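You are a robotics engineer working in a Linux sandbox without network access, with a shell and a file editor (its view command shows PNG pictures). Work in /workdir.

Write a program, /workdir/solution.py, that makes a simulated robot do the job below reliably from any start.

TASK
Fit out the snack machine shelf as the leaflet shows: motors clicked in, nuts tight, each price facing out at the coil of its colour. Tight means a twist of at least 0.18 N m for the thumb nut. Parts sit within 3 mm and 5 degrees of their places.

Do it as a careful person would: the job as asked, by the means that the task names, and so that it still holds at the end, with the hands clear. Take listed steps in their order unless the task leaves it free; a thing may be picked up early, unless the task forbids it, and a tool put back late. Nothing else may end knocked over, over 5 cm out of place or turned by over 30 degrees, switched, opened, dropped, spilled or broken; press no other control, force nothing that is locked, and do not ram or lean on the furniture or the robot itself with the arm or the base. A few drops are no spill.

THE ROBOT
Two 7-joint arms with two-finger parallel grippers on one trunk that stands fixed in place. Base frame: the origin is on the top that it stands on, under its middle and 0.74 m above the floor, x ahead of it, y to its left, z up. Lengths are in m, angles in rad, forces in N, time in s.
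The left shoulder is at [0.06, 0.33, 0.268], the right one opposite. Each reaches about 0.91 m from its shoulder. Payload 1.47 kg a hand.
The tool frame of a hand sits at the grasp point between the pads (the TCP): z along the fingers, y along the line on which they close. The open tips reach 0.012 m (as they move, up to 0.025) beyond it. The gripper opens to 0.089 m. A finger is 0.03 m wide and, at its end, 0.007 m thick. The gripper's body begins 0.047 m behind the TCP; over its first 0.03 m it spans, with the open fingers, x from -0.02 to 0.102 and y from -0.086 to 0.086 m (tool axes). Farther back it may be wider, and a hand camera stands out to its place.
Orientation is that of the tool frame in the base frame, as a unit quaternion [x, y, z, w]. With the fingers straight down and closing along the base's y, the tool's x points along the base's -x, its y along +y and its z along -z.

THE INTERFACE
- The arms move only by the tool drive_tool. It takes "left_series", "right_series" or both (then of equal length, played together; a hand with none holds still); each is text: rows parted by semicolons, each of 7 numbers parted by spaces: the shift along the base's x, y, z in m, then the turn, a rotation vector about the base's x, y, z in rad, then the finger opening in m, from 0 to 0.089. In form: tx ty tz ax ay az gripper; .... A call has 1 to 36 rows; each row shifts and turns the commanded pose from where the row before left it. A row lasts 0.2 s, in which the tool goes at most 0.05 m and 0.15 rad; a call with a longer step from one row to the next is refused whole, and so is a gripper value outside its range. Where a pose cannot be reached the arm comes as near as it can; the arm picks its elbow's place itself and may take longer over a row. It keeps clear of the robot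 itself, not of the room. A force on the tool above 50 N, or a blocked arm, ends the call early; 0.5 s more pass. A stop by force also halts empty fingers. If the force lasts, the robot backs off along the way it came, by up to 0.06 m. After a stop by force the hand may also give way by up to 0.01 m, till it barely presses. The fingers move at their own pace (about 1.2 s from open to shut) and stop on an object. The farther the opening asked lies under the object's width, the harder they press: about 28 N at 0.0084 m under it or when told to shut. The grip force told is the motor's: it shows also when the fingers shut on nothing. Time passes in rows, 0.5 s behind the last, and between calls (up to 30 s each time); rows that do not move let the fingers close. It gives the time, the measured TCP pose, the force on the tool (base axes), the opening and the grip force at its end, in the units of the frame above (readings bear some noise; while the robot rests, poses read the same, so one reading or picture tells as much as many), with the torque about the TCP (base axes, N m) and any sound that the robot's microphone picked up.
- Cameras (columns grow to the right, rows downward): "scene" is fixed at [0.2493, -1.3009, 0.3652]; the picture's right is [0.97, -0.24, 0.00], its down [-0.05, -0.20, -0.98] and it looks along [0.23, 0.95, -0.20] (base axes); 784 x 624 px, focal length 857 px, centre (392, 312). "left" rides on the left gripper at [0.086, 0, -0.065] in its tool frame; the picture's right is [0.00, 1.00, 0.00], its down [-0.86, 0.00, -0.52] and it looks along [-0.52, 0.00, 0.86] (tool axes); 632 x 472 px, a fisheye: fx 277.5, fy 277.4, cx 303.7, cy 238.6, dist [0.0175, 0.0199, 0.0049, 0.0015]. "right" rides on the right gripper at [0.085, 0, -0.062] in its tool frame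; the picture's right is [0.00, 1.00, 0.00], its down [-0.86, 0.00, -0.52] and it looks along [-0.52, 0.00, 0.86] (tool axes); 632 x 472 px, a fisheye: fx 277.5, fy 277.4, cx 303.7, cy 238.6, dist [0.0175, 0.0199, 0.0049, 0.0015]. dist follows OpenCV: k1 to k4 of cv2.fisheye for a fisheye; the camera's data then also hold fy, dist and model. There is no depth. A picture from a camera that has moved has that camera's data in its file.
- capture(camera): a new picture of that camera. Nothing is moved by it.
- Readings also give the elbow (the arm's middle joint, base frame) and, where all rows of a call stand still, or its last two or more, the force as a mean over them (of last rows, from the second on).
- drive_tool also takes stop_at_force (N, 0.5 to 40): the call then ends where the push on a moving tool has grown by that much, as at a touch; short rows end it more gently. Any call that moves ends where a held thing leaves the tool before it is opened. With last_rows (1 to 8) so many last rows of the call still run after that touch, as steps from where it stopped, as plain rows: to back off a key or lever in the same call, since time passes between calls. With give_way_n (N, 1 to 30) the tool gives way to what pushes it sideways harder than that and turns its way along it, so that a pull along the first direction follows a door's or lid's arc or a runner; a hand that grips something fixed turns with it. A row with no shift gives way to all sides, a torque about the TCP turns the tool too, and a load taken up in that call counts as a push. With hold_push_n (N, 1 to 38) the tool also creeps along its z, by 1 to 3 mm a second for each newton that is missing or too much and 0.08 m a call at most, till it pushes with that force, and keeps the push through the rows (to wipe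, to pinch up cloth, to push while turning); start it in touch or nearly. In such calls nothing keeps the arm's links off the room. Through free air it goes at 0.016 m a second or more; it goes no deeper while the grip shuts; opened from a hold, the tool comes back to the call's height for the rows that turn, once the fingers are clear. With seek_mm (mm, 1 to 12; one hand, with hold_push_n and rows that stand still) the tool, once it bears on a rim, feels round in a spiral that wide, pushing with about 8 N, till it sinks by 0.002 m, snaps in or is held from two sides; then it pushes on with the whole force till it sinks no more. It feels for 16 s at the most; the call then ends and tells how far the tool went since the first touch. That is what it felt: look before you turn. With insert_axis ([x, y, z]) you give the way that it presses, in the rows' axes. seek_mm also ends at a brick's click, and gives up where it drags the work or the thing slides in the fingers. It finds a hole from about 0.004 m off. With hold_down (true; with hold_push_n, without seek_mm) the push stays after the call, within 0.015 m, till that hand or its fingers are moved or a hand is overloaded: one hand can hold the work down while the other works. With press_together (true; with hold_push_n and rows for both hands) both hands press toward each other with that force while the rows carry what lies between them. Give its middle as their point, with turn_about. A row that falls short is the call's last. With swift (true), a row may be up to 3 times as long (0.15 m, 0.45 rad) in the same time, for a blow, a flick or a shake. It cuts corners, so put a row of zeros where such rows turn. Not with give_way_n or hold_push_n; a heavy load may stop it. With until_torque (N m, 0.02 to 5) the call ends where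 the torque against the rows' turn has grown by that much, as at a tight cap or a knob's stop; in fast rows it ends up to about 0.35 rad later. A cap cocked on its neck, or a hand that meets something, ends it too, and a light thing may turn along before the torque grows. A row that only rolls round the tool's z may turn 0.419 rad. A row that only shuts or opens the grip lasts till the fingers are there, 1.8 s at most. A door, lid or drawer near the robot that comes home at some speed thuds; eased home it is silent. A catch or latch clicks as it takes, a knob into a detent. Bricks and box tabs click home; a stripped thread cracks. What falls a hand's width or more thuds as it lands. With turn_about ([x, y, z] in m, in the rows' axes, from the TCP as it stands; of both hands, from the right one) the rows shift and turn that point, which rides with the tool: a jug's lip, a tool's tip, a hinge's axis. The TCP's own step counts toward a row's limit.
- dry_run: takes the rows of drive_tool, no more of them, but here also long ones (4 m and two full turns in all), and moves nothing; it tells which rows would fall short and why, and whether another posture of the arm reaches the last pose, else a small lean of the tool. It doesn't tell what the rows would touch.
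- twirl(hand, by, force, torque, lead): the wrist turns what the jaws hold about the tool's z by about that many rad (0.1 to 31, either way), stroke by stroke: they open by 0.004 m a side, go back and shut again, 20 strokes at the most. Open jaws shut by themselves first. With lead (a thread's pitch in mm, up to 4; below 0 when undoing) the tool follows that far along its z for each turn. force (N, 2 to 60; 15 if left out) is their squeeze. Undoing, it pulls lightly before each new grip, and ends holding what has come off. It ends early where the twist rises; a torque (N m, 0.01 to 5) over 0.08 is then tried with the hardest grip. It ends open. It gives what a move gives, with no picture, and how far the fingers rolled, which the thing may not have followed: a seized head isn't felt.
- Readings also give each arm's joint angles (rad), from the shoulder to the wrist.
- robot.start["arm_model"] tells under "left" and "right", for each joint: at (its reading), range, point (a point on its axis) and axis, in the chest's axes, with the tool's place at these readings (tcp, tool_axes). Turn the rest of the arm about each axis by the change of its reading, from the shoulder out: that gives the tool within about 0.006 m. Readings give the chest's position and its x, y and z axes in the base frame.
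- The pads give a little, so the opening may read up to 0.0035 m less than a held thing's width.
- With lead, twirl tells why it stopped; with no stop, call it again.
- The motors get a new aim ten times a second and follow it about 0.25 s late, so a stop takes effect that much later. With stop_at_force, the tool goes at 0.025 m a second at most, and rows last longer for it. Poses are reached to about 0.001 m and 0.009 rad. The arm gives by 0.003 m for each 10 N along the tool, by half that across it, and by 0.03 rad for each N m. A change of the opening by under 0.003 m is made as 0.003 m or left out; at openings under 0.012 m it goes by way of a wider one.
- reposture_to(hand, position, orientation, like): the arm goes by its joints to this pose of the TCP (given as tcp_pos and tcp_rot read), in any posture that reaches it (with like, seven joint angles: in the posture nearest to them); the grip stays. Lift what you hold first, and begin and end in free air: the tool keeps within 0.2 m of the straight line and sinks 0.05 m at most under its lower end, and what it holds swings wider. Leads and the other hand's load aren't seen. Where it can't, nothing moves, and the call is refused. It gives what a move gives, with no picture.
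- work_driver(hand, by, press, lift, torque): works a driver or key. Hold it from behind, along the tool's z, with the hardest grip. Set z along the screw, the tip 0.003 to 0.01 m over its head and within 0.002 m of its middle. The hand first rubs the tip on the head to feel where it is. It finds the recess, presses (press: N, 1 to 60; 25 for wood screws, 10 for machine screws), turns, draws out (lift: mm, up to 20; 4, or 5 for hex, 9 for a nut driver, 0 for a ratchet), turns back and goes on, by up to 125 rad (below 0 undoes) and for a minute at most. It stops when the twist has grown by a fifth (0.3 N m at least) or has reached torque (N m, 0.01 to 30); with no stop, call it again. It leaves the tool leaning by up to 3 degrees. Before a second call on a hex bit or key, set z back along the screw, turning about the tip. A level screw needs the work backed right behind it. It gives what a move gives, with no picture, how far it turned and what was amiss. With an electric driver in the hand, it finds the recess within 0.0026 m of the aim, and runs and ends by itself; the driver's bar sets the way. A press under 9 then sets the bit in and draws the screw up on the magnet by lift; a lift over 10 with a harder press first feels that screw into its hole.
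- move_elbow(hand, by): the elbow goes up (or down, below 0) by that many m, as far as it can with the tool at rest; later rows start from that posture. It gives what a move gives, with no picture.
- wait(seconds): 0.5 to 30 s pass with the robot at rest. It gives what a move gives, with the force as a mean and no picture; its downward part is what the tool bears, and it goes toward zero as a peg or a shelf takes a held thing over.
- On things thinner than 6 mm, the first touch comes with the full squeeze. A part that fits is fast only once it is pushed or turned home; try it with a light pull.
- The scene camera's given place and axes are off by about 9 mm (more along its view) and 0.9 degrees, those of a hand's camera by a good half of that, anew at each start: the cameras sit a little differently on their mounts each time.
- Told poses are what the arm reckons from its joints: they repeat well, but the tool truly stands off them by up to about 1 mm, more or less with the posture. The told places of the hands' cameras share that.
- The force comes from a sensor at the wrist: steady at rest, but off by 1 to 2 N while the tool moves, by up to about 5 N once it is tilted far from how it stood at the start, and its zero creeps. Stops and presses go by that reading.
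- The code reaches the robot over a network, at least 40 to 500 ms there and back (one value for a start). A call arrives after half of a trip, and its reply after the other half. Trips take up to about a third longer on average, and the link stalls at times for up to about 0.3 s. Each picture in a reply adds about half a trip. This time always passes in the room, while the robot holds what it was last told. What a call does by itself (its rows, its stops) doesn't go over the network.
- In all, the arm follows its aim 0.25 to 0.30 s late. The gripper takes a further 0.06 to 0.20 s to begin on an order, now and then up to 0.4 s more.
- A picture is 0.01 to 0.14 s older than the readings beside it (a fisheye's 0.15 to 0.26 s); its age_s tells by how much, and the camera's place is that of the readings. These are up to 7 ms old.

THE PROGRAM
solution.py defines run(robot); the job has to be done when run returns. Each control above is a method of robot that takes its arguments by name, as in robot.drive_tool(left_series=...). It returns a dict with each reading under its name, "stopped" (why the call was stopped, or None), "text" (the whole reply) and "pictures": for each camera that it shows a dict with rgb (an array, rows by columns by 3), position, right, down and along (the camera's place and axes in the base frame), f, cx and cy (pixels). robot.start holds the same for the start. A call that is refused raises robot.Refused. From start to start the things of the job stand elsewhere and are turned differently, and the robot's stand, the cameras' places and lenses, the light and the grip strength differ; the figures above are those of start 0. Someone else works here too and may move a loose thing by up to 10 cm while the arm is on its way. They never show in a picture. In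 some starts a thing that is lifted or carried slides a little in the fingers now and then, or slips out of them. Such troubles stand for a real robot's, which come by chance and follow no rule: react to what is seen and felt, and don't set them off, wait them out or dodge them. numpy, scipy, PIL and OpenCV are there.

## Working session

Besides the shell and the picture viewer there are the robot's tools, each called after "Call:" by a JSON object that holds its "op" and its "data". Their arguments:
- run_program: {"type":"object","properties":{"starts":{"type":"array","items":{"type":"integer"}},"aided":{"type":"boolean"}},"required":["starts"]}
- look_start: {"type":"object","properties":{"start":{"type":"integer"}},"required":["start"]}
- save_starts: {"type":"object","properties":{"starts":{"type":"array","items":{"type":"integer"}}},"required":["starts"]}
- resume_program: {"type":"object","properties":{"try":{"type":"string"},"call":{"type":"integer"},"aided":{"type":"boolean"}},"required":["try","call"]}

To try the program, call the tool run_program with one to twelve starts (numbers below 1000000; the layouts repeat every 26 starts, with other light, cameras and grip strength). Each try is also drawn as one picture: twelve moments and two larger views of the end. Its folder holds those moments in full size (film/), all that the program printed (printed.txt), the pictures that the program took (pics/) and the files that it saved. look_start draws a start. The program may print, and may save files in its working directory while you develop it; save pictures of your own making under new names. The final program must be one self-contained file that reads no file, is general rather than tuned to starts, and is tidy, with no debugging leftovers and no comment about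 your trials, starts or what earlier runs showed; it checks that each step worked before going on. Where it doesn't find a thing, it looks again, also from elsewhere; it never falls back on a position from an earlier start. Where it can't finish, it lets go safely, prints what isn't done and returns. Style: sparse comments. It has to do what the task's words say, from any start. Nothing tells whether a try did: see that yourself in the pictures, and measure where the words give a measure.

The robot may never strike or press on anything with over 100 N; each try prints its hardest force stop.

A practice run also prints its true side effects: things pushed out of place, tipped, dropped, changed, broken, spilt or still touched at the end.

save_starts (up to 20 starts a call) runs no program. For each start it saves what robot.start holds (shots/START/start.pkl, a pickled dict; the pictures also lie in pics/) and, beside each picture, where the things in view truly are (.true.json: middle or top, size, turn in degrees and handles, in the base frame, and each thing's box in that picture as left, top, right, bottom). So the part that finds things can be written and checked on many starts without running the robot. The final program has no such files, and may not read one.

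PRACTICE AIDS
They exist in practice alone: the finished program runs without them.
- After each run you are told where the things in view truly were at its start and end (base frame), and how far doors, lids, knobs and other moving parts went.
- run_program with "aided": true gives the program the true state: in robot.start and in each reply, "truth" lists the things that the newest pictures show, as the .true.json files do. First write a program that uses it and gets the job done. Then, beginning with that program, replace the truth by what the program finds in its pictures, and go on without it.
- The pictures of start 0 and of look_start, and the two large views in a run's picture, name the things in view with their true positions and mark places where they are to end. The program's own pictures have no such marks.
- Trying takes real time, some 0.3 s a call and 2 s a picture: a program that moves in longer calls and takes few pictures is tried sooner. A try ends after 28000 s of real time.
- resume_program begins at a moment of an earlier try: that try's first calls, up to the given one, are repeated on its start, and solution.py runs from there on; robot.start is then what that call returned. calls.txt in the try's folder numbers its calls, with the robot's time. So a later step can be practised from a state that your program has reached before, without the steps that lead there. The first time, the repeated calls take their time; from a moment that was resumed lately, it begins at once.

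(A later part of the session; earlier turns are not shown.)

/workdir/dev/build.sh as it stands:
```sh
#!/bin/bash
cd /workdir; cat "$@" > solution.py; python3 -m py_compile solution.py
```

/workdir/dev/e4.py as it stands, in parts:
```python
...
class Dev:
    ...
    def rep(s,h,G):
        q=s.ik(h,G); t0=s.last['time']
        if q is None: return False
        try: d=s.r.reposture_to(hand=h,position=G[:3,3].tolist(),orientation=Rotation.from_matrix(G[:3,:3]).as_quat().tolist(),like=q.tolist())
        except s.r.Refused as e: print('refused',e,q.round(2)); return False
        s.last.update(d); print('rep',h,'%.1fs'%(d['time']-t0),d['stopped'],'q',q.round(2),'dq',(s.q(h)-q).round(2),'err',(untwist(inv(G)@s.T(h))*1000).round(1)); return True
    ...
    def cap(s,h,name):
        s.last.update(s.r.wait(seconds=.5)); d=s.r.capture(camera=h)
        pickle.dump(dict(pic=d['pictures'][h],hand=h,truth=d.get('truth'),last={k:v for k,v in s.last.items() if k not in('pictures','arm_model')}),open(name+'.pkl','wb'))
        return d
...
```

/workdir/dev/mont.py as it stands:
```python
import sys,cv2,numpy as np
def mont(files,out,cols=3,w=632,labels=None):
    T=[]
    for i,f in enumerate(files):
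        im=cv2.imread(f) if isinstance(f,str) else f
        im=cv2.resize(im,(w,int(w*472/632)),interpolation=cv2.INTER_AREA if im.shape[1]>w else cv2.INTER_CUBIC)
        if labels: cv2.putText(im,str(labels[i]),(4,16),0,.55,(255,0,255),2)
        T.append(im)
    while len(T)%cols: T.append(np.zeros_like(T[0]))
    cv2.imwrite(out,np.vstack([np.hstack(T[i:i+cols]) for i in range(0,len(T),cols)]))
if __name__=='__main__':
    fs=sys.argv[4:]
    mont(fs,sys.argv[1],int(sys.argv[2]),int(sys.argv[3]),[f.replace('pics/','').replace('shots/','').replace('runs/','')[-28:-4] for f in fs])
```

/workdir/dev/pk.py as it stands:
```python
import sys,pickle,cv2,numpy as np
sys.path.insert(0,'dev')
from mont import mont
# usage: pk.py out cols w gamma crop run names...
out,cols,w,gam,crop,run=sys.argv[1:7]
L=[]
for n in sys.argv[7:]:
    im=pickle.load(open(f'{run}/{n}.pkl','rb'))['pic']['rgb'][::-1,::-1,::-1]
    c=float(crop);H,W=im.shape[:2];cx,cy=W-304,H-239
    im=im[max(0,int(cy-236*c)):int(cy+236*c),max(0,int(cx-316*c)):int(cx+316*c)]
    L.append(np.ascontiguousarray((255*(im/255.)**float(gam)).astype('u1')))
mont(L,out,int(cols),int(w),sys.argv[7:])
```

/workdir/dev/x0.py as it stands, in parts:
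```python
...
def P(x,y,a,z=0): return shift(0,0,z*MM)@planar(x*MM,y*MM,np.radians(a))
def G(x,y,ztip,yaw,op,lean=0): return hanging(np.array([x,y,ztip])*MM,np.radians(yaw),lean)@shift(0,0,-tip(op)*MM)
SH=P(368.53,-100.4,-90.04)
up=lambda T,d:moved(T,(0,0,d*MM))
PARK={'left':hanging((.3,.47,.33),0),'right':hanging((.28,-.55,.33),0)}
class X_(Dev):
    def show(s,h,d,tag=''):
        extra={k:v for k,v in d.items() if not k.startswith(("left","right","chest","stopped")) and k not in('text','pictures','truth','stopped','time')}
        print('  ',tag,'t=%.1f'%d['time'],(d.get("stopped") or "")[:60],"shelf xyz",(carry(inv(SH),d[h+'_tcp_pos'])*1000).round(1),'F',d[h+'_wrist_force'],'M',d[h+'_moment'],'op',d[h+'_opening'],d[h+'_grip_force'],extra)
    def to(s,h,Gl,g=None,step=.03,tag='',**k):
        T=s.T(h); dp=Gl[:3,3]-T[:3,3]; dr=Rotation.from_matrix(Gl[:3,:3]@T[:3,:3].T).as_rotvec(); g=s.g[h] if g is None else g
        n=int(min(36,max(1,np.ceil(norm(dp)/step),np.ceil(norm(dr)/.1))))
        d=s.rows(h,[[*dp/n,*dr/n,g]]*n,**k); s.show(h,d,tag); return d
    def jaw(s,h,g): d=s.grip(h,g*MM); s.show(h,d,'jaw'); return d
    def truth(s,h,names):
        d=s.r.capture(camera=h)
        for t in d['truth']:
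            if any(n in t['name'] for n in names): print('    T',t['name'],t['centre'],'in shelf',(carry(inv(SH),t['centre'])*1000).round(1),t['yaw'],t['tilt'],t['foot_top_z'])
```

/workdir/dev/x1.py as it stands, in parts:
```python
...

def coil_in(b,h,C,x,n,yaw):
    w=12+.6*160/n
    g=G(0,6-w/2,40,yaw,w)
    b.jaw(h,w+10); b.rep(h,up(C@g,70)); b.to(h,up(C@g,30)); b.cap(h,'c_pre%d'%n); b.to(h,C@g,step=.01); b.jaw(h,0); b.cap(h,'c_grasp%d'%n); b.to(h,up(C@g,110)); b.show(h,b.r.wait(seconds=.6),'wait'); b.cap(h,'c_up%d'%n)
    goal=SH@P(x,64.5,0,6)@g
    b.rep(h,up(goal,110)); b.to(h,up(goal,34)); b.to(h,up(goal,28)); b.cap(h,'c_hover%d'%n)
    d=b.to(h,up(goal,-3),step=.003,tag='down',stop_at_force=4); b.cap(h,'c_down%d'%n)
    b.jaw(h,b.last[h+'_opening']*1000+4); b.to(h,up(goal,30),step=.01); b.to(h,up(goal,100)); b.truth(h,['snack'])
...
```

```bash
cd /workdir; cut -c1-200 runs/011_start20/printed.txt | grep -v '^    T motor cover\|T snack\|^   |' | sed 's/ {}//; s/shelf xyz//; s/stopped in row//'| head -112
```

```text
{'name': 'coil motor', 'centre': [0.516, -0.264, 0.02], 'size': [0.04, 0.039, 0.057], 'yaw': -113.0, 'tilt': 90, 'foot_top_z': [0.0, 0.039]}
   jaw t=112.3   [163.5 144.9 155.3] F [-0.1, -0.6, 0.3] M [0.08, -0.02, 0.03] op 0.0644 0.0
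rep right 3.2s None q [ 0.16 -0.01  0.    2.55 -0.97  0.31 -1.69] dq [ 0.03  0.   -0.03 -0.   -0.   -0.    0.01] err [ 0.7  0.3  0.2 -2.5  0.6 -0.3]
    t=118.6   [160.  137.7  39.5] F [-0.2, -0.4, 0.5] M [0.06, -0.01, 0.04] op 0.0644 0.1
   jaw t=120.4   [160.  137.6  39.2] F [-0.3, -0.4, 0.5] M [0.05, -0.02, 0.04] op 0.04 27.7
    t=123.6  4 (right hand): the held thing left the tool;  [159.1 138.1 139.6] F [-0.4, -0.4, 0.6] M [0.07, -0.03, 0.04] op 0.0032 1.7
rep right 3.1s None q [ 0.2   0.35  0.    2.88  0.19 -1.17  0.02] dq [-0.04 -0.    0.04  0.    0.01  0.   -0.02] err [-0.6  0.5 -0.5 -0.7 -4.4 -2.7]
    t=128.1   [189.4 139.3  47.1] F [-0.3, -0.7, 0.6] M [0.03, 0.03, 0.09] op 0.0 20.7
    t=131.4   [189.4 139.5  35.5] F [-0.2, -0.7, 0.6] M [0.03, 0.06, 0.09] op 0.0 20.5
   jaw t=133.4   [189.3 139.5  35.6] F [-0.3, -0.6, 0.6] M [0.02, 0.04, 0.07] op 0.0595 0.0
    t=135.0   [188.8 137.9 119.4] F [-0.3, -0.6, 0.6] M [0.03, 0.03, 0.09] op 0.0595 0.0
    T coil motor [0.171, -0.149, 0.02] in shelf [  48.7 -197.5   20. ] 164.0 90 [0.0, 0.039]
    T coil motor [0.469, -0.1, 0.035] in shelf [ -0.5 100.5  35. ] -90.0 0 [0.006, 0.063]
    T coil motor [0.529, -0.355, 0.02] in shelf [254.5 160.6  20. ] -28.0 90 [0.0, 0.04]
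   jaw t=136.8   [189.  138.2 119.3] F [-0.3, -0.5, 0.6] M [0.01, 0.03, 0.07] op 0.0436 0.1
rep right 3.3s None q [0.09 0.1  0.   2.22 0.   0.82 1.66] dq [ 0.02 -0.   -0.02 -0.    0.   -0.   -0.  ] err [-0.3  0.  -0.5  1.4 -1.4  2.8]
    t=141.5   [189.2 151.6  69.4] F [-0.4, -0.2, 0.6] M [0.04, -0.08, 0.0] op 0.0436 0.0
   jaw t=143.3   [189.3 151.3  69.3] F [-0.2, -0.2, 0.5] M [0.03, -0.04, 0.0] op 0.0 21.3
    t=144.9   [190.5 152.  179.9] F [-0.1, -0.4, 0.2] M [0.05, -0.03, -0.01] op 0.0 21.2
rep right 4.2s None q [ 0.36 -0.04  0.    2.21 -0.    0.97 -1.21] dq [-0.12 -0.    0.12  0.    0.   -0.01  0.  ] err [ 0.2 -0.3  0.6 -4.2 -1.4  2.1]
    t=150.5   [ 71.8 107.1 116.6] F [-0.4, -0.4, 0.7] M [0.06, -0.06, 0.0] op 0.0 21.9
    t=151.5   [ 72.7 107.5 111.6] F [0.0, -0.3, 0.6] M [0.04, -0.02, 0.0] op 0.0 21.3
   down t=156.6   [ 72.3 107.   72.1] F [-0.3, -0.5, 0.4] M [0.08, -0.04, -0.01] op 0.0 21.5
   hold t=159.0   [ 71.6 108.4  38.5] F [-6.4, -2.2, 18.5] M [-0.25, 0.14, -0.05] op 0.0 21.7
   hold t=161.4   [ 71.5 108.8  38.5] F [-15.0, -5.0, 36.8] M [-0.54, 0.43, -0.11] op 0.0 21.7
   jaw t=165.5   [ 71.8 107.5  36.9] F [-2.8, -0.4, -2.0] M [0.06, 0.04, 0.01] op 0.0335 0.1
    t=167.3   [ 72.  106.6 161.7] F [-0.2, -0.5, 0.3] M [0.07, -0.04, 0.0] op 0.0341 0.0
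    T coil motor [0.171, -0.149, 0.02] in shelf [  48.7 -197.5   20. ] 164.0 90 [0.0, 0.039]
    T coil motor [0.469, -0.1, 0.035] in shelf [ -0.5 100.5  35. ] -90.0 0 [0.006, 0.063]
    T coil motor [0.529, -0.355, 0.02] in shelf [254.5 160.6  20. ] -28.0 90 [0.0, 0.04]
rep right 3.6s None q [ 0.76 -0.74  0.    2.74 -0.    1.14  0.76] dq [-0.03 -0.    0.02  0.    0.02 -0.   -0.02] err [ 0.  -0.1 -0.4  0.   4.  -2. ]
{'name': 'coil motor', 'centre': [0.171, -0.149, 0.02], 'size': [0.04, 0.039, 0.057], 'yaw': 164.0, 'tilt': 90, 'foot_top_z': [0.0, 0.039]}
   jaw t=172.9   [  49.6 -118.8  200. ] F [-0.2, -0.5, 0.3] M [0.07, -0.04, -0.01] op 0.064 0.1
rep right 2.0s None q [ 1.12 -0.24  0.    2.65 -0.09  1.22 -0.13] dq [-0.07  0.    0.07 -0.    0.01 -0.   -0.01] err [ 0.2 -0.1  0.3 -3.8 -4.5 -3.2]
    t=178.0   [  38.2 -194.6   39.5] F [-0.2, -0.4, 0.3] M [0.08, -0.05, 0.0] op 0.064 0.0
   jaw t=179.6   [  38.2 -194.7   39.7] F [-0.5, -0.4, 0.6] M [0.09, -0.07, 0.0] op 0.04 28.1
    t=182.9   [  39.4 -194.9  140. ] F [-0.2, -0.6, -1.0] M [0.1, -0.04, -0.01] op 0.04 28.1
refused it found no way there; nothing moved [ 0.2   0.35  0.    2.88  0.19 -1.17  0.02]
    t=188.8   [188.5 139.6  47.5] F [0.1, -0.4, -0.9] M [0.0, 0.03, 0.06] op 0.04 28.0
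    t=192.2  4 (right hand): the force on the tool changed  [189.1 139.3  39.5] F [-0.1, -1.0, 1.2] M [-0.01, 0.05, 0.1] op 0.04 27.9
   jaw t=193.6   [189.1 139.3  39.5] F [-0.2, -0.8, 0.9] M [0.03, 0.08, 0.11] op 0.0605 0.0
    t=195.0   [189.5 138.6 119.5] F [0.1, -0.6, 0.4] M [0.03, 0.02, 0.1] op 0.0605 0.1
    T coil motor [0.528, -0.29, 0.029] in shelf [189.5 159.6  29. ] 90.0 0 [0.0, 0.057]
    T coil motor [0.469, -0.1, 0.035] in shelf [ -0.5 100.5  35. ] -90.0 0 [0.006, 0.063]
    T coil motor [0.529, -0.355, 0.02] in shelf [254.5 160.6  20. ] -28.0 90 [0.0, 0.04]
   jaw t=196.8   [189.5 138.6 119.5] F [-0.2, -0.6, 0.5] M [0.03, 0.03, 0.1] op 0.0445 0.0
rep right 4.1s None q [0.09 0.1  0.   2.22 0.   0.82 1.66] dq [ 0.06  0.   -0.06 -0.    0.01  0.01 -0.01] err [-0.3  0.2  0.4 -4.2 -1.4  2.8]
    t=202.1   [190.2 152.4  70.2] F [0.0, -0.5, 0.6] M [0.07, -0.01, 0.0] op 0.0445 0.0
   jaw t=203.9   [190.2 152.   70.1] F [-0.1, -0.1, 0.2] M [0.03, -0.02, 0.0] op 0.0 20.0
    t=205.5   [188.8 151.2 179.8] F [0.2, -0.5, 0.2] M [0.07, 0.01, -0.01] op 0.0 20.4
rep right 4.0s None q [ 0.63  0.18  0.    1.94  0.    1.02 -0.94] dq [-0.03  0.    0.04 -0.   -0.01  0.    0.01] err [ 0.1 -0.4  0.1 -0.  -2.8 -0.7]
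    t=210.9   [-72.  107.4 115.6] F [-0.2, -0.1, 0.4] M [0.02, -0.05, -0.01] op 0.0 20.0
    t=211.9   [-72.2 106.7 111.4] F [0.1, -0.3, 0.3] M [0.05, 0.0, 0.0] op 0.0 20.5
   down t=217.1   [-72.1 106.7  72.7] F [0.4, -0.4, 1.0] M [0.04, 0.04, 0.01] op 0.0 19.9
   hold t=219.6   [-73.1 108.5  38.3] F [-4.1, -1.7, 15.7] M [-0.25, 0.09, 0.03] op 0.0 20.1
   hold t=222.0   [-73.3 108.9  38.3] F [-14.0, -11.7, 39.8] M [0.21, 0.48, 0.11] op 0.0 20.1
   jaw t=225.7   [-73.4 107.2  36.6] F [-2.5, 1.2, -1.5] M [0.01, 0.04, -0.02] op 0.0335 0.0
    t=227.5   [-70.3 106.8 159.3] F [0.4, -0.3, 0.8] M [0.03, 0.05, -0.01] op 0.0341 0.0
    T coil motor [0.483, -0.251, 0.029] in shelf [150.5 114.6  29. ] 85.0 0 [0.0, 0.057]
    T coil motor [0.469, -0.1, 0.035] in shelf [ -0.5 100.5  35. ] -90.0 0 [0.006, 0.063]
    T coil motor [0.529, -0.355, 0.02] in shelf [254.5 160.6  20. ] -28.0 90 [0.0, 0.04]
rep right 3.7s None q [-0.79 -0.57  0.    2.27 -0.    1.45 -0.79] dq [ 0.03  0.   -0.02 -0.   -0.01 -0.    0.01] err [ 0.  -0.2 -0.1  0.   0.   0. ]
   jaw t=232.6   [-570.3  -68.8  330.7] F [-0.1, -0.1, 0.0] M [0.0, 0.0, -0.01] op 0.036 0.1
rep left 2.5s None q [ 0.72 -0.07  0.    2.41 -0.    0.8  -0.96] dq [-0.05  0.    0.06 -0.    0.01  0.01 -0.  ] err [ 0.4  0.7  0.4 -4.3 -1.2 -0.3]
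    t=236.3   [-162.    -2.    95.4] F [-0.2, 0.0, 0.1] M [-0.01, -0.01, 0.0] op 0.036 0.0
    t=239.7   [-160.2   -1.8   71. ] F [-1.7, 2.8, 14.2] M [0.08, 0.52, -0.03] op 0.0368 2.7
   jaw t=241.1   [-159.5   -1.2   69.3] F [-1.3, 1.0, 10.7] M [0.13, 0.06, 0.05] op 0.0256 27.9
    t=244.4   [-163.9   -4.9  169.5] F [0.2, 0.1, -1.4] M [-0.04, 0.02, -0.01] op 0.0256 27.6
   wait t=245.7   [-163.7   -4.8  169.2] F [0.3, 0.1, -1.4] M [-0.04, 0.02, -0.01] op 0.0256 27.9
rep left 2.6s None q [ 0.94  0.56  0.    1.41 -0.    1.17 -0.63] dq [ 0.01  0.   -0.01 -0.    0.01  0.   -0.01] err [ 0.4 -0.1 -0.6 -1.4  1.4  2.1]
    t=251.0   [ 72.4  58.3 104.9] F [0.1, 0.0, -1.3] M [-0.01, -0.01, 0.0] op 0.0256 28.4
    t=252.1   [71.4 56.6 97.6] F [0.1, -0.2, -1.3] M [0.0, -0.01, -0.02] op 0.0256 27.8
   down t=256.6  11 (left hand): the force on the tool changed  [72.8 58.6 75.2] F [0.3, -0.5, -0.1] M [-0.02, -0.02, -0.01] op 0.0256 28.1
   jaw t=259.5   [71.9 57.7 75. ] F [0.3, -0.3, 0.2] M [0.02, 0.05, 0.0] op 0.0296 0.1
    t=260.9   [ 72.2  57.7 100.9] F [0.1, -0.2, 0.0] M [0.0, 0.01, -0.01] op 0.0296 0.1
    t=262.3   [ 71.8  57.4 169.9] F [-0.3, 0.3, -0.1] M [-0.06, -0.03, -0.01] op 0.0296 0.0
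    T red snack coil [0.535, 0.263, 0.028] in shelf [-363.5  166.2   28. ] 175.0 0 [-0.001, 0.056]
    T yellow snack coil [0.313, 0.259, 0.028] in shelf [-359.4  -55.8   28. ] -86.0 0 [-0.001, 0.056]
    T green snack coil [0.364, -0.171, 0.034] in shelf [70.6 -4.5 34. ] -91.0 0 [0.005, 0.062]
   jaw t=264.1   [ 72.1  57.9 169.7] F [0.0, 0.1, 0.0] M [-0.03, 0.01, 0.0] op 0.0408 0.1
rep left 2.5s None q [ 0.21 -0.37  0.    2.7  -0.    0.81 -1.28] dq [ 0. -0. -0.  0. -0. -0.  0.] err [-0.1 -0.1 -0.3  4.2  1.6 -1. ]
    t=267.8   [-363.4    4.    94.1] F [-0.2, 0.2, 0.3] M [-0.04, -0.03, -0.01] op 0.0408 0.0
    t=271.0   [-363.4    4.5   63.3] F [0.0, 0.2, 0.1] M [-0.05, 0.0, -0.01] op 0.0408 0.1
   jaw t=272.4   [-363.4    4.5   63.5] F [0.2, 0.2, 0.2] M [-0.03, -0.04, -0.01] op 0.0308 27.7
    t=275.7   [-363.6    2.9  174. ] F [0.0, 0.0, -0.8] M [-0.01, -0.01, 0.0] op 0.0308 27.1
   wait t=277.1   [-363.5    3.1  173.9] F [0.0, 0.0, -1.0] M [-0.01, -0.01, -0.01] op 0.0308 28.2
rep left 3.2s None q [ 0.87  0.35  0.    1.73 -0.    1.06 -0.7 ] dq [-0.03 -0.    0.03  0.   -0.02  0.    0.01] err [-0.1  0.2 -0.4  4.2 -4.2  2.1]
    t=283.8   [  0.3  55.4 103.5] F [0.0, 0.3, -0.9] M [-0.07, -0.02, 0.0] op 0.0304 28.3
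    t=284.8   [ 0.4 54.4 99.2] F [0.5, -1.4, 0.3] M [-0.06, 0.1, 0.16] op 0.0304 27.7
   down t=289.6  11 (left hand): the force on the tool changed  [ 0.2 55.1 70. ] F [0.2, -0.1, 0.8] M [-0.04, 0.03, 0.03] op 0.0308 28.2
   jaw t=292.4   [ 0.2 55.1 70. ] F [-0.1, 0.0, 0.3] M [-0.01, 0.05, 0.0] op 0.0345 0.2
    t=294.1   [ -0.5  55.1 100.1] F [0.2, -0.2, 0.0] M [0.01, 0.03, -0.01] op 0.0345 0.1
    t=296.3   [  0.9  55.  168.7] F [0.1, 0.1, 0.0] M [-0.03, 0.02, 0.0] op 0.0345 0.2
    T red snack coil [0.535, 0.263, 0.028] in shelf [-363.5  166.2   28. ] 175.0 0 [-0.001, 0.056]
    T yellow snack coil [0.363, -0.096, 0.034] in shelf [-4.4 -5.5 34. ] -92.0 0 [0.005, 0.062]
    T green snack coil [0.364, -0.171, 0.034] in shelf [70.6 -4.5 34. ] -91.0 0 [0.005, 0.062]
   jaw t=298.1   [  1.   54.7 168.9] F [0.0, 0.1, 0.1] M [-0.04, 0.01, 0.0] op 0.0456 0.0
rep left 2.8s None q [ 0.26  0.17  0.    2.12 -0.    0.85  0.17] dq [ 0.01 -0.   -0.01 -0.    0.01  0.   -0.  ] err [-0.1  1.1 -0.3 -4.   0.2  0.8]
    t=302.1   [-305.6  162.1   94.2] F [0.1, 0.0, 0.5] M [-0.02, 0.01, 0.0] op 0.0456 0.0
    t=305.3   [-306.5  161.5   63.3] F [0.2, 0.0, 0.3] M [-0.03, 0.03, 0.0] op 0.0456 0.1
   jaw t=308.1   [-306.9  161.5   63.5] F [0.0, -0.2, 0.4] M [-0.07, 0.04, -0.01] op 0.036 26.8
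    t=311.5  4 (left hand): the held thing left the tool;   [-306.6  161.3  173.9] F [0.1, -0.1, 0.2] M [-0.02, 0.02, -0.01] op 0.0 2.9
   wait t=312.8   [-306.5  161.3  173.9] F [0.1, 0.1, 0.2] M [-0.04, 0.03, -0.01] op 0.0 21.2
rep left 3.8s None q [ 0.78  0.18  0.    1.97 -0.    1.    2.35] dq [-0.01  0.    0.01 -0.   -0.    0.    0.  ] err [-0.4  0.5 -0.1  0.   0.  -3.5]
    t=319.3   [-72.5  51.5 103.5] F [0.3, -0.1, 0.2] M [0.0, 0.05, -0.01] op 0.0 21.2
    t=320.3   [-72.2  52.6  97.2] F [-0.1, 0.2, 0.2] M [-0.03, 0.0, -0.01] op 0.0 21.6
   down t=325.0   [-72.   53.1  66.7] F [0.2, 0.0, 0.3] M [-0.02, 0.04, -0.01] op 0.0 21.5
   jaw t=328.4   [-72.   53.1  66.8] F [0.1, 0.2, 0.3] M [-0.06, 0.01, -0.01] op 0.004 0.1
    t=330.1   [-71.8  53.   99.7] F [0.1, 0.3, 0.1] M [-0.06, 0.02, -0.01] op 0.004 0.1
    t=331.5   [-72.2  51.8 170.3] F [0.4, 0.0, 0.2] M [-0.02, 0.07, -0.01] op 0.004 0.1
    T red snack coil [0.494, 0.285, 0.028] in shelf [-385.5  125.2   28. ] -14.0 180 [-0.001, 0.056]
    T yellow snack coil [0.363, -0.096, 0.034] in shelf [-4.4 -5.5 34. ] -92.0 0 [0.005, 0.062]
```

```bash
cd /workdir; python3 dev/pk.py v/a.png 4 480 0.7 .8 runs/011_start20 l_pre l_grasp l_hover m_hover72 c_pre7 c_grasp7 c_up7 c_hover7 c_grasp5 c_up5 c_down5 c_grasp4
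```

```text
(no output)
```

View /workdir/v/a.png

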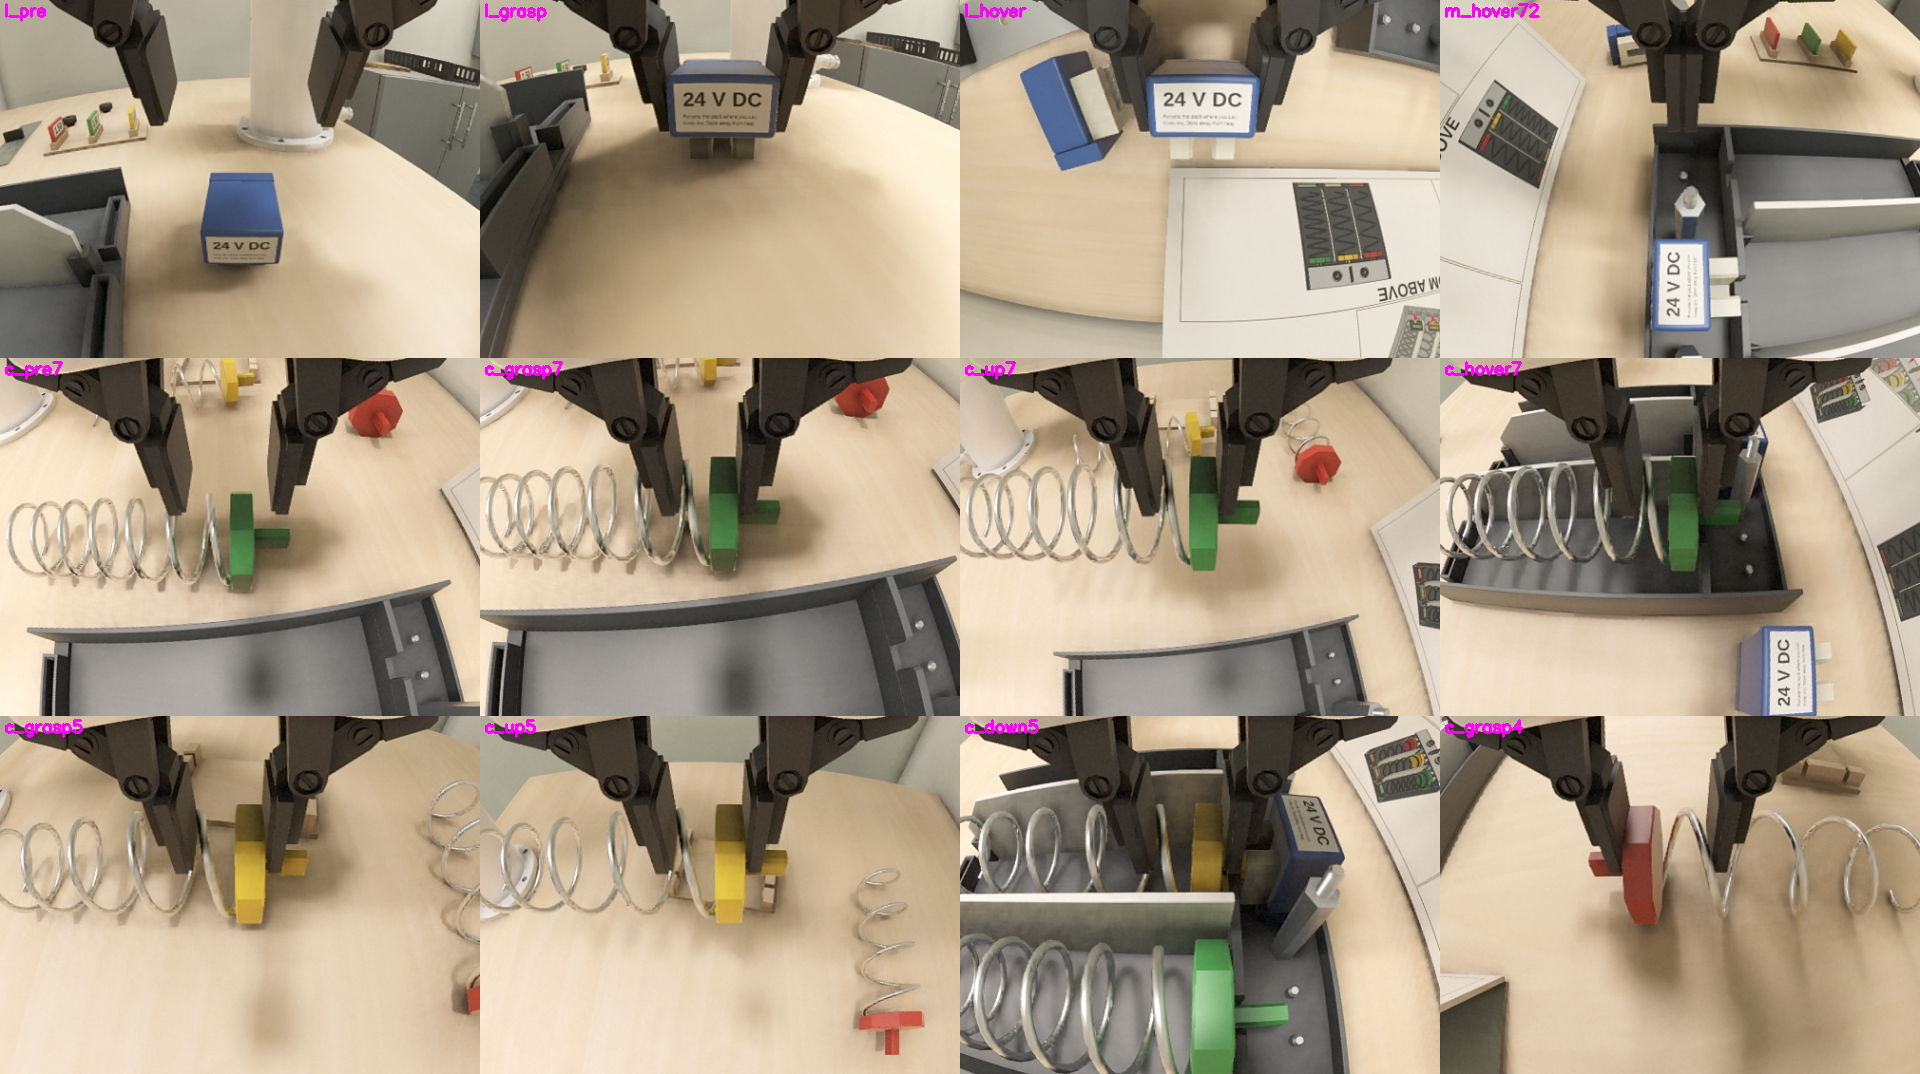

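```bash
cd /workdir; python3 - <<'E'
s=open('dev/x1.py').read().split('def coil_in')[0]
s+='''
def coil_in(b,h,C,x,n,k,yaw):
    p=160/n; hx=np.degrees(np.arctan(p/(2*np.pi*25.5)))
    g=G(0,-4-(k+.5)*p,43,yaw+hx,4)
    b.jaw(h,9 if n==7 else 13); b.rep(h,up(C@g,70)); b.to(h,up(C@g,20)); b.cap(h,'c_pre%d'%n); b.to(h,C@g,step=.005,stop_at_force=3); b.jaw(h,0); b.cap(h,'c_grasp%d'%n); b.to(h,up(C@g,80),step=.015); b.cap(h,'c_up%d'%n)
    goal=SH@P(x,65.5,0,6)@g
    b.rep(h,up(goal,85)); b.to(h,up(goal,65)); b.cap(h,'c_hover%d'%n)
    d=b.to(h,up(goal,-3),step=.004,tag='down',stop_at_force=4); b.cap(h,'c_down%d'%n)
    b.jaw(h,9); b.to(h,up(goal,30),step=.01); b.to(h,up(goal,100)); b.truth(h,['%s snack'%{7:'green',5:'yellow',4:'red'}[n]])
def run(robot):
    b=X_(robot)
    b.rep('right',PARK['right']); h='left'
    coil_in(b,h,P(372.5,60.6,-96.2),72,7,2,0)
    coil_in(b,h,P(382.3,263.8,-85.8),0,5,1,0)
    coil_in(b,h,P(528.9,193.6,175),-72,4,1,180)
    b.rep(h,PARK[h]); h='right'
    C=P(476.8,-449.7,-80.8); g=G(0,0,5,90,8)
    b.jaw(h,28); b.rep(h,up(C@g,60)); b.cap(h,'v_pre'); b.to(h,C@g); b.jaw(h,0); b.cap(h,'v_grasp'); b.to(h,up(C@g,100),step=.015)
    goal=SH@P(0,103.4,0,63.5)@g
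    b.rep(h,up(goal,40)); b.to(h,up(goal,22)); b.to(h,up(goal,18)); b.cap(h,'v_hover'); b.to(h,up(goal,-3),step=.003,stop_at_force=4); b.cap(h,'v_down'); b.jaw(h,20); b.to(h,up(goal,60)); b.truth(h,['cover'])
    N=P(326,-540.9,0); g=G(0,0,7,0,26)
    b.jaw(h,46); b.rep(h,up(N@g,60)); b.cap(h,'n_pre'); b.to(h,N@g); b.jaw(h,0); b.cap(h,'n_grasp'); b.to(h,up(N@g,100),step=.015)
    goal=SH@P(36,103.4,-60,65.5)@g
    b.rep(h,up(goal,40)); b.to(h,up(goal,20)); b.to(h,up(goal,16)); b.cap(h,'n_hover'); b.to(h,up(goal,-3),step=.002,stop_at_force=3); b.cap(h,'n_down'); b.truth(h,['nut'])
'''
open('dev/x1.py','w').write(s)
E
bash dev/build.sh src/a_math.py src/c_kin.py dev/e4.py dev/x0.py dev/x1.py
```

```text
(no output)
```

Call:
{"op": "resume_program", "data": {"try": "010_start20", "call": 73, "aided": true}}

```text
start 20: the program ran to its end; ended at 266 s after 109 calls; force stops 0; side effects: vend nut0 is still touched; picture: runs/012_start20/film.png
truly, at the start (base frame, m): snack machine shelf middle [0.37, -0.1, 0.039], turned -90.0 degrees; lane divider middle [0.375, 0.38, 0.036], turned -96.0 degrees; lane divider middle [0.37, 0.337, 0.036], turned -96.0 degrees; red snack coil middle [0.535, 0.263, 0.028], turned 175.0 degrees; red price tag middle [0.365, -0.385, 0.021], turned -89.0 degrees; yellow snack coil middle [0.313, 0.259, 0.028], turned -86.0 degrees; yellow price tag middle [0.255, -0.387, 0.021], turned -89.0 degrees; green snack coil middle [0.304, 0.069, 0.028], turned -96.0 degrees; green price tag middle [0.31, -0.386, 0.021], turned -89.0 degrees; motor cover middle [0.477, -0.449, 0.011], turned -81.0 degrees; coil motor middle [0.171, -0.149, 0.02], turned 164.0 degrees; coil motor middle [0.258, -0.293, 0.029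], turned -83.0 degrees; coil motor middle [0.516, -0.264, 0.02], turned -113.0 degrees; thumb nut middle [0.326, -0.54, 0.008], turned 70.0 degrees; thumb nut middle [0.382, -0.484, 0.008], turned 155.0 degrees; leaflet middle [0.674, -0.1, 0.133], turned -90.0 degrees
truly, at the end (base frame, m): snack machine shelf middle [0.37, -0.1, 0.039], turned -90.0 degrees; lane divider middle [0.351, -0.064, 0.034], turned -90.0 degrees; lane divider middle [0.351, -0.136, 0.034], turned -90.0 degrees; red snack coil middle [0.366, -0.028, 0.034], turned -91.0 degrees; yellow snack coil middle [0.253, 0.256, 0.028], turned -86.0 degrees; yellow price tag middle [0.255, -0.387, 0.021], turned -89.0 degrees; green snack coil middle [0.365, -0.172, 0.034], turned -91.0 degrees; green price tag middle [0.31, -0.386, 0.021], turned -89.0 degrees; motor cover middle [0.473, -0.1, 0.075], turned -90.0 degrees; coil motor middle [0.171, -0.149, 0.02], turned 164.0 degrees; coil motor middle [0.468, -0.1, 0.035], turned -90.0 degrees; coil motor middle [0.516, -0.264, 0.02], turned -113.0 degrees; thumb nut middle [0.472, -0.136, 0.081], turned -82.0 degrees; leaflet middle [0.674, -0.1, 0.133], turned -90.0 degrees; price tag holder middle [0.31, -0.386, 0.008], turned -89.0 degrees; divider rack middle [0.373, 0.358, 0.011], turned -96.0 degrees
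2 330. ] F [0.1, -0.1, 0.6] M [0.01, 0.01, 0.0] op 0.0283 0.2 {}
rep right 2.0s None q [-0.28  0.1   0.    2.36  0.    0.68 -0.44] dq [-0.06  0.    0.06 -0.   -0.01 -0.    0.01] err [-0.3 -0.1  0.2 -2.  -0.2  2.4]
    t=220.9  shelf xyz [349.3 108.1  28.5] F [-0.1, 0.1, 0.5] M [-0.01, -0.02, 0.01] op 0.0283 0.1 {}
   jaw t=222.6  shelf xyz [349.2 108.   28.5] F [-0.4, -0.3, 0.7] M [0.05, -0.04, 0.01] op 0.0081 28.2 {}
    t=226.4  shelf xyz [348.8 109.1 130. ] F [-0.1, 0.0, -0.5] M [0.0, -0.03, 0.0] op 0.0081 27.3 {}
rep right 2.2s None q [0.51 0.13 0.   2.18 0.   0.83 0.51] dq [-0.09  0.    0.09 -0.   -0.02 -0.    0.01] err [-0.1 -0.3 -0.2  2.  -0.  -0.7]
    t=229.7  shelf xyz [  0.6 103.5 115. ] F [-0.2, -0.1, -0.6] M [0.02, -0.05, 0.01] op 0.0081 27.6 {}
    t=230.7  shelf xyz [ -0.5 103.5 110.1] F [-0.4, -0.2, -0.4] M [0.03, -0.06, 0.0] op 0.0081 27.6 {}
    t=233.9 stopped in row 4 (right hand): the force on the tool changed shelf xyz [ -0.7 103.1 104.7] F [-0.3, -0.3, -0.3] M [0.04, -0.06, 0.0] op 0.0081 27.6 {}
   jaw t=237.0  shelf xyz [ -0.8 103.2 104.8] F [-0.3, -0.3, 0.7] M [0.04, -0.06, 0.0] op 0.0204 0.2 {}
    t=238.2  shelf xyz [  1.2 103.1 152.6] F [-0.5, -0.2, 0.4] M [0.03, -0.06, 0.01] op 0.0204 0.0 {}
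    T motor cover [0.473, -0.1, 0.075] in shelf [ -0.5 104.5  75. ] -90.0 0 [0.064, 0.085]
   jaw t=240.2  shelf xyz [  0.3 103.5 152.8] F [-0.3, -0.4, 0.4] M [0.06, -0.06, 0.0] op 0.0464 0.1 {}
rep right 3.1s None q [-0.67 -0.19  0.    2.69 -0.    0.64 -0.67] dq [ 0.03 -0.   -0.03 -0.   -0.01  0.    0.01] err [ 0.6 -0.2 -0.6 -2.   0.   0. ]
    t=247.2  shelf xyz [441.5 -43.2  30.9] F [-0.4, -0.2, 0.5] M [0.03, -0.05, 0.01] op 0.0464 0.0 {}
   jaw t=248.8  shelf xyz [441.4 -43.1  30.7] F [-0.4, -0.1, 0.6] M [0.0, -0.05, 0.01] op 0.0241 27.6 {}
    t=252.7  shelf xyz [439.8 -41.8 132.3] F [-0.3, 0.1, 0.5] M [-0.03, -0.07, 0.0] op 0.0241 27.4 {}
rep right 5.1s None q [ 0.84  0.08 -0.4   2.24  0.04  0.83  3.03] dq [-0.03 -0.    0.03  0.   -0.   -0.    0.  ] err [-0.2  0.1 -0.8  2.4 -1.4  0.9]
    t=258.8  shelf xyz [ 37.2 103.4 116.3] F [-0.4, 0.2, 0.4] M [-0.03, -0.06, 0.0] op 0.0241 27.5 {}
    t=259.8  shelf xyz [ 35.2 103.2 112.7] F [-0.3, -0.3, 0.5] M [0.05, -0.05, 0.0] op 0.0241 28.1 {}
    t=263.6 stopped in row 7 (right hand): the force on the tool changed shelf xyz [ 35.6 103.8 103.6] F [-0.1, -0.1, 1.0] M [0.03, -0.04, 0.0] op 0.0241 28.1 {}
    T thumb nut [0.472, -0.136, 0.081] in shelf [ 35.5 103.5  81. ] -82.0 0 [0.073, 0.089]
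```

```bash
cd /workdir; cat > dev/pr.sh <<'E'
cut -c1-${2:-200} runs/$1/printed.txt | grep -v '^   |' | sed 's/ {}//; s/shelf xyz//; s/stopped in row//; s/ None q / /; s/dq .*//'
E
bash dev/pr.sh 012_start20; python3 dev/pk.py v/a.png 4 480 0.7 .8 runs/012_start20 c_pre7 c_grasp7 c_hover7 c_down7 c_up5 c_down5 c_up4 c_down4 v_grasp v_hover n_grasp n_down
```

```text
rep right 2.3s [-0.79 -0.57  0.    2.27 -0.    1.45 -0.79] 
   jaw t=114.0   [-570.3  -68.8  330.7] F [-0.2, 0.0, 0.2] M [-0.02, -0.01, -0.01] op 0.0081 0.1
rep left 2.5s [ 0.81 -0.22  0.    2.56 -0.    0.8  -0.73] 
    t=117.7   [-168.8  -56.2   88.2] F [-0.4, 0.0, 0.3] M [0.0, -0.05, 0.0] op 0.0081 0.0
    t=121.2   [-167.6  -56.5   66.5] F [0.0, 0.3, 0.4] M [-0.05, 0.01, 0.0] op 0.0081 0.2
   jaw t=122.6   [-167.7  -56.5   66.6] F [-0.1, 0.3, 0.3] M [-0.05, 0.01, 0.0] op 0.004 25.4
    t=126.3   [-167.8  -57.4  147.4] F [0.0, -0.1, -1.3] M [0.0, 0.06, -0.01] op 0.004 26.4
rep left 2.6s [ 1.01  0.47  0.    1.61 -0.    1.06 -0.42] 
    t=131.3   [ 71.    3.6 138. ] F [0.0, 0.2, -1.6] M [-0.05, 0.05, -0.01] op 0.004 26.4
   down t=137.7  18 (left hand): the force on the tool changed  [73.   4.3 72.5] F [0.0, 0.3, 0.4] M [-0.06, 0.01, 0.02] op 0.004 25.8
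   jaw t=140.9   [73.   4.3 72.5] F [0.0, 0.1, 0.3] M [-0.03, 0.01, 0.0] op 0.0081 0.0
    t=142.5   [ 72.8   4.  103. ] F [0.1, 0.1, -0.1] M [-0.02, 0.01, -0.01] op 0.0081 0.0
    t=143.9   [ 71.5   4.6 172.3] F [-0.3, 0.2, -0.3] M [-0.03, -0.03, 0.0] op 0.0081 0.0
    T green snack coil [0.365, -0.172, 0.034] in shelf [71.6 -3.5 34. ] -91.0 0 [0.005, 0.062]
   jaw t=145.5   [ 71.9   4.7 172.5] F [0.0, 0.2, 0.1] M [-0.04, 0.01, 0.0] op 0.0127 0.1
rep left 2.4s [ 0.25 -0.55  0.    2.82 -0.    0.87 -1.05] 
    t=149.1   [-360.2  -37.9   87.4] F [-0.3, 0.2, 0.3] M [-0.06, -0.05, 0.0] op 0.0127 0.0
    t=152.3  4 (left hand): the force on the tool changed   [-359.9  -37.8   79.8] F [0.1, -0.2, 0.0] M [0.0, 0.01, 0.0] op 0.0127 0.0
   jaw t=153.7   [-360.   -38.    79.8] F [0.0, -0.1, 0.0] M [0.0, 0.0, 0.0] op 0.0 22.3
    t=157.2   [-360.8  -38.7  147.1] F [-0.1, 0.1, 0.1] M [-0.03, -0.01, 0.0] op 0.0 22.3
rep left 3.3s [ 0.93  0.29  0.    1.88 -0.    0.97 -0.45] 
    t=163.5   [  1.1  13.1 138.6] F [-0.2, 0.2, 0.1] M [-0.05, -0.02, -0.01] op 0.0 22.6
   down t=169.6   [-0.5 13.3 69.7] F [-0.2, -0.1, 0.0] M [0.0, -0.02, 0.0] op 0.0 22.8
   jaw t=172.6   [-0.6 13.2 69.7] F [-0.2, 0.0, 0.0] M [-0.01, -0.02, 0.0] op 0.01 0.0
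    t=174.2   [ -0.   13.6 103.1] F [0.1, 0.1, -0.2] M [-0.04, 0.02, -0.02] op 0.01 0.0
    t=175.6   [ -0.6  13.5 173.4] F [-0.1, 0.1, -0.1] M [-0.03, 0.0, 0.0] op 0.01 0.0
    T yellow snack coil [0.253, 0.256, 0.028] in shelf [-356.3 -115.8   28. ] -86.0 0 [-0.001, 0.056]
   jaw t=177.6   [ -0.4  13.5 173. ] F [-0.1, 0.1, 0.0] M [-0.03, 0.0, 0.0] op 0.0127 0.1
rep left 2.7s [ 0.15  0.15  0.    2.14 -0.    0.85  0.31] 
    t=182.3   [-357.9  165.1   87.6] F [0.0, 0.2, 0.2] M [-0.04, 0.01, -0.01] op 0.0127 0.0
    t=185.8   [-358.5  165.9   66.9] F [-0.2, 0.0, 0.1] M [-0.01, -0.02, -0.01] op 0.0127 0.1
   jaw t=187.4   [-358.6  165.7   66.8] F [-0.2, 0.3, 0.4] M [-0.07, 0.0, -0.02] op 0.004 25.6
    t=191.0   [-358.1  165.9  147.6] F [-0.3, 0.0, -0.7] M [0.03, -0.04, -0.01] op 0.004 26.3
rep left 4.0s [ 0.86  0.1   0.    2.14 -0.    0.91  2.67] 
    t=197.4   [-71.5   1.  137.4] F [-0.1, 0.0, -0.9] M [0.0, 0.03, 0.0] op 0.004 25.7
   down t=203.4  17 (left hand): the force on the tool changed  [-73.    2.   72.8] F [-0.1, 0.9, 0.9] M [0.01, -0.02, 0.08] op 0.004 26.0
   jaw t=206.6   [-72.    1.1  72.6] F [-0.1, 0.1, -0.2] M [-0.03, 0.01, -0.01] op 0.0081 0.1
    t=208.2   [-72.4   2.3 103.6] F [0.0, 0.1, 0.2] M [-0.02, 0.0, 0.0] op 0.0081 0.1
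    t=209.7   [-72.    0.7 172.5] F [0.0, -0.2, 0.1] M [0.02, 0.0, 0.0] op 0.0081 0.2
    T red snack coil [0.366, -0.028, 0.034] in shelf [-72.4  -2.6  34. ] -91.0 0 [0.005, 0.062]
rep left 4.9s [-0.53 -0.69  0.    2.34 -0.    1.49 -0.53] 
   jaw t=215.9   [449.6 -88.2 330. ] F [0.1, -0.1, 0.6] M [0.01, 0.01, 0.0] op 0.0283 0.2
rep right 2.0s [-0.28  0.1   0.    2.36  0.    0.68 -0.44] 
    t=220.9   [349.3 108.1  28.5] F [-0.1, 0.1, 0.5] M [-0.01, -0.02, 0.01] op 0.0283 0.1
   jaw t=222.6   [349.2 108.   28.5] F [-0.4, -0.3, 0.7] M [0.05, -0.04, 0.01] op 0.0081 28.2
    t=226.4   [348.8 109.1 130. ] F [-0.1, 0.0, -0.5] M [0.0, -0.03, 0.0] op 0.0081 27.3
rep right 2.2s [0.51 0.13 0.   2.18 0.   0.83 0.51] 
    t=229.7   [  0.6 103.5 115. ] F [-0.2, -0.1, -0.6] M [0.02, -0.05, 0.01] op 0.0081 27.6
    t=230.7   [ -0.5 103.5 110.1] F [-0.4, -0.2, -0.4] M [0.03, -0.06, 0.0] op 0.0081 27.6
    t=233.9  4 (right hand): the force on the tool changed  [ -0.7 103.1 104.7] F [-0.3, -0.3, -0.3] M [0.04, -0.06, 0.0] op 0.0081 27.6
   jaw t=237.0   [ -0.8 103.2 104.8] F [-0.3, -0.3, 0.7] M [0.04, -0.06, 0.0] op 0.0204 0.2
    t=238.2   [  1.2 103.1 152.6] F [-0.5, -0.2, 0.4] M [0.03, -0.06, 0.01] op 0.0204 0.0
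    T motor cover [0.473, -0.1, 0.075] in shelf [ -0.5 104.5  75. ] -90.0 0 [0.064, 0.085]
   jaw t=240.2   [  0.3 103.5 152.8] F [-0.3, -0.4, 0.4] M [0.06, -0.06, 0.0] op 0.0464 0.1
rep right 3.1s [-0.67 -0.19  0.    2.69 -0.    0.64 -0.67] 
    t=247.2   [441.5 -43.2  30.9] F [-0.4, -0.2, 0.5] M [0.03, -0.05, 0.01] op 0.0464 0.0
   jaw t=248.8   [441.4 -43.1  30.7] F [-0.4, -0.1, 0.6] M [0.0, -0.05, 0.01] op 0.0241 27.6
    t=252.7   [439.8 -41.8 132.3] F [-0.3, 0.1, 0.5] M [-0.03, -0.07, 0.0] op 0.0241 27.4
rep right 5.1s [ 0.84  0.08 -0.4   2.24  0.04  0.83  3.03] 
    t=258.8   [ 37.2 103.4 116.3] F [-0.4, 0.2, 0.4] M [-0.03, -0.06, 0.0] op 0.0241 27.5
    t=259.8   [ 35.2 103.2 112.7] F [-0.3, -0.3, 0.5] M [0.05, -0.05, 0.0] op 0.0241 28.1
    t=263.6  7 (right hand): the force on the tool changed  [ 35.6 103.8 103.6] F [-0.1, -0.1, 1.0] M [0.03, -0.04, 0.0] op 0.0241 28.1
    T thumb nut [0.472, -0.136, 0.081] in shelf [ 35.5 103.5  81. ] -82.0 0 [0.073, 0.089]
```

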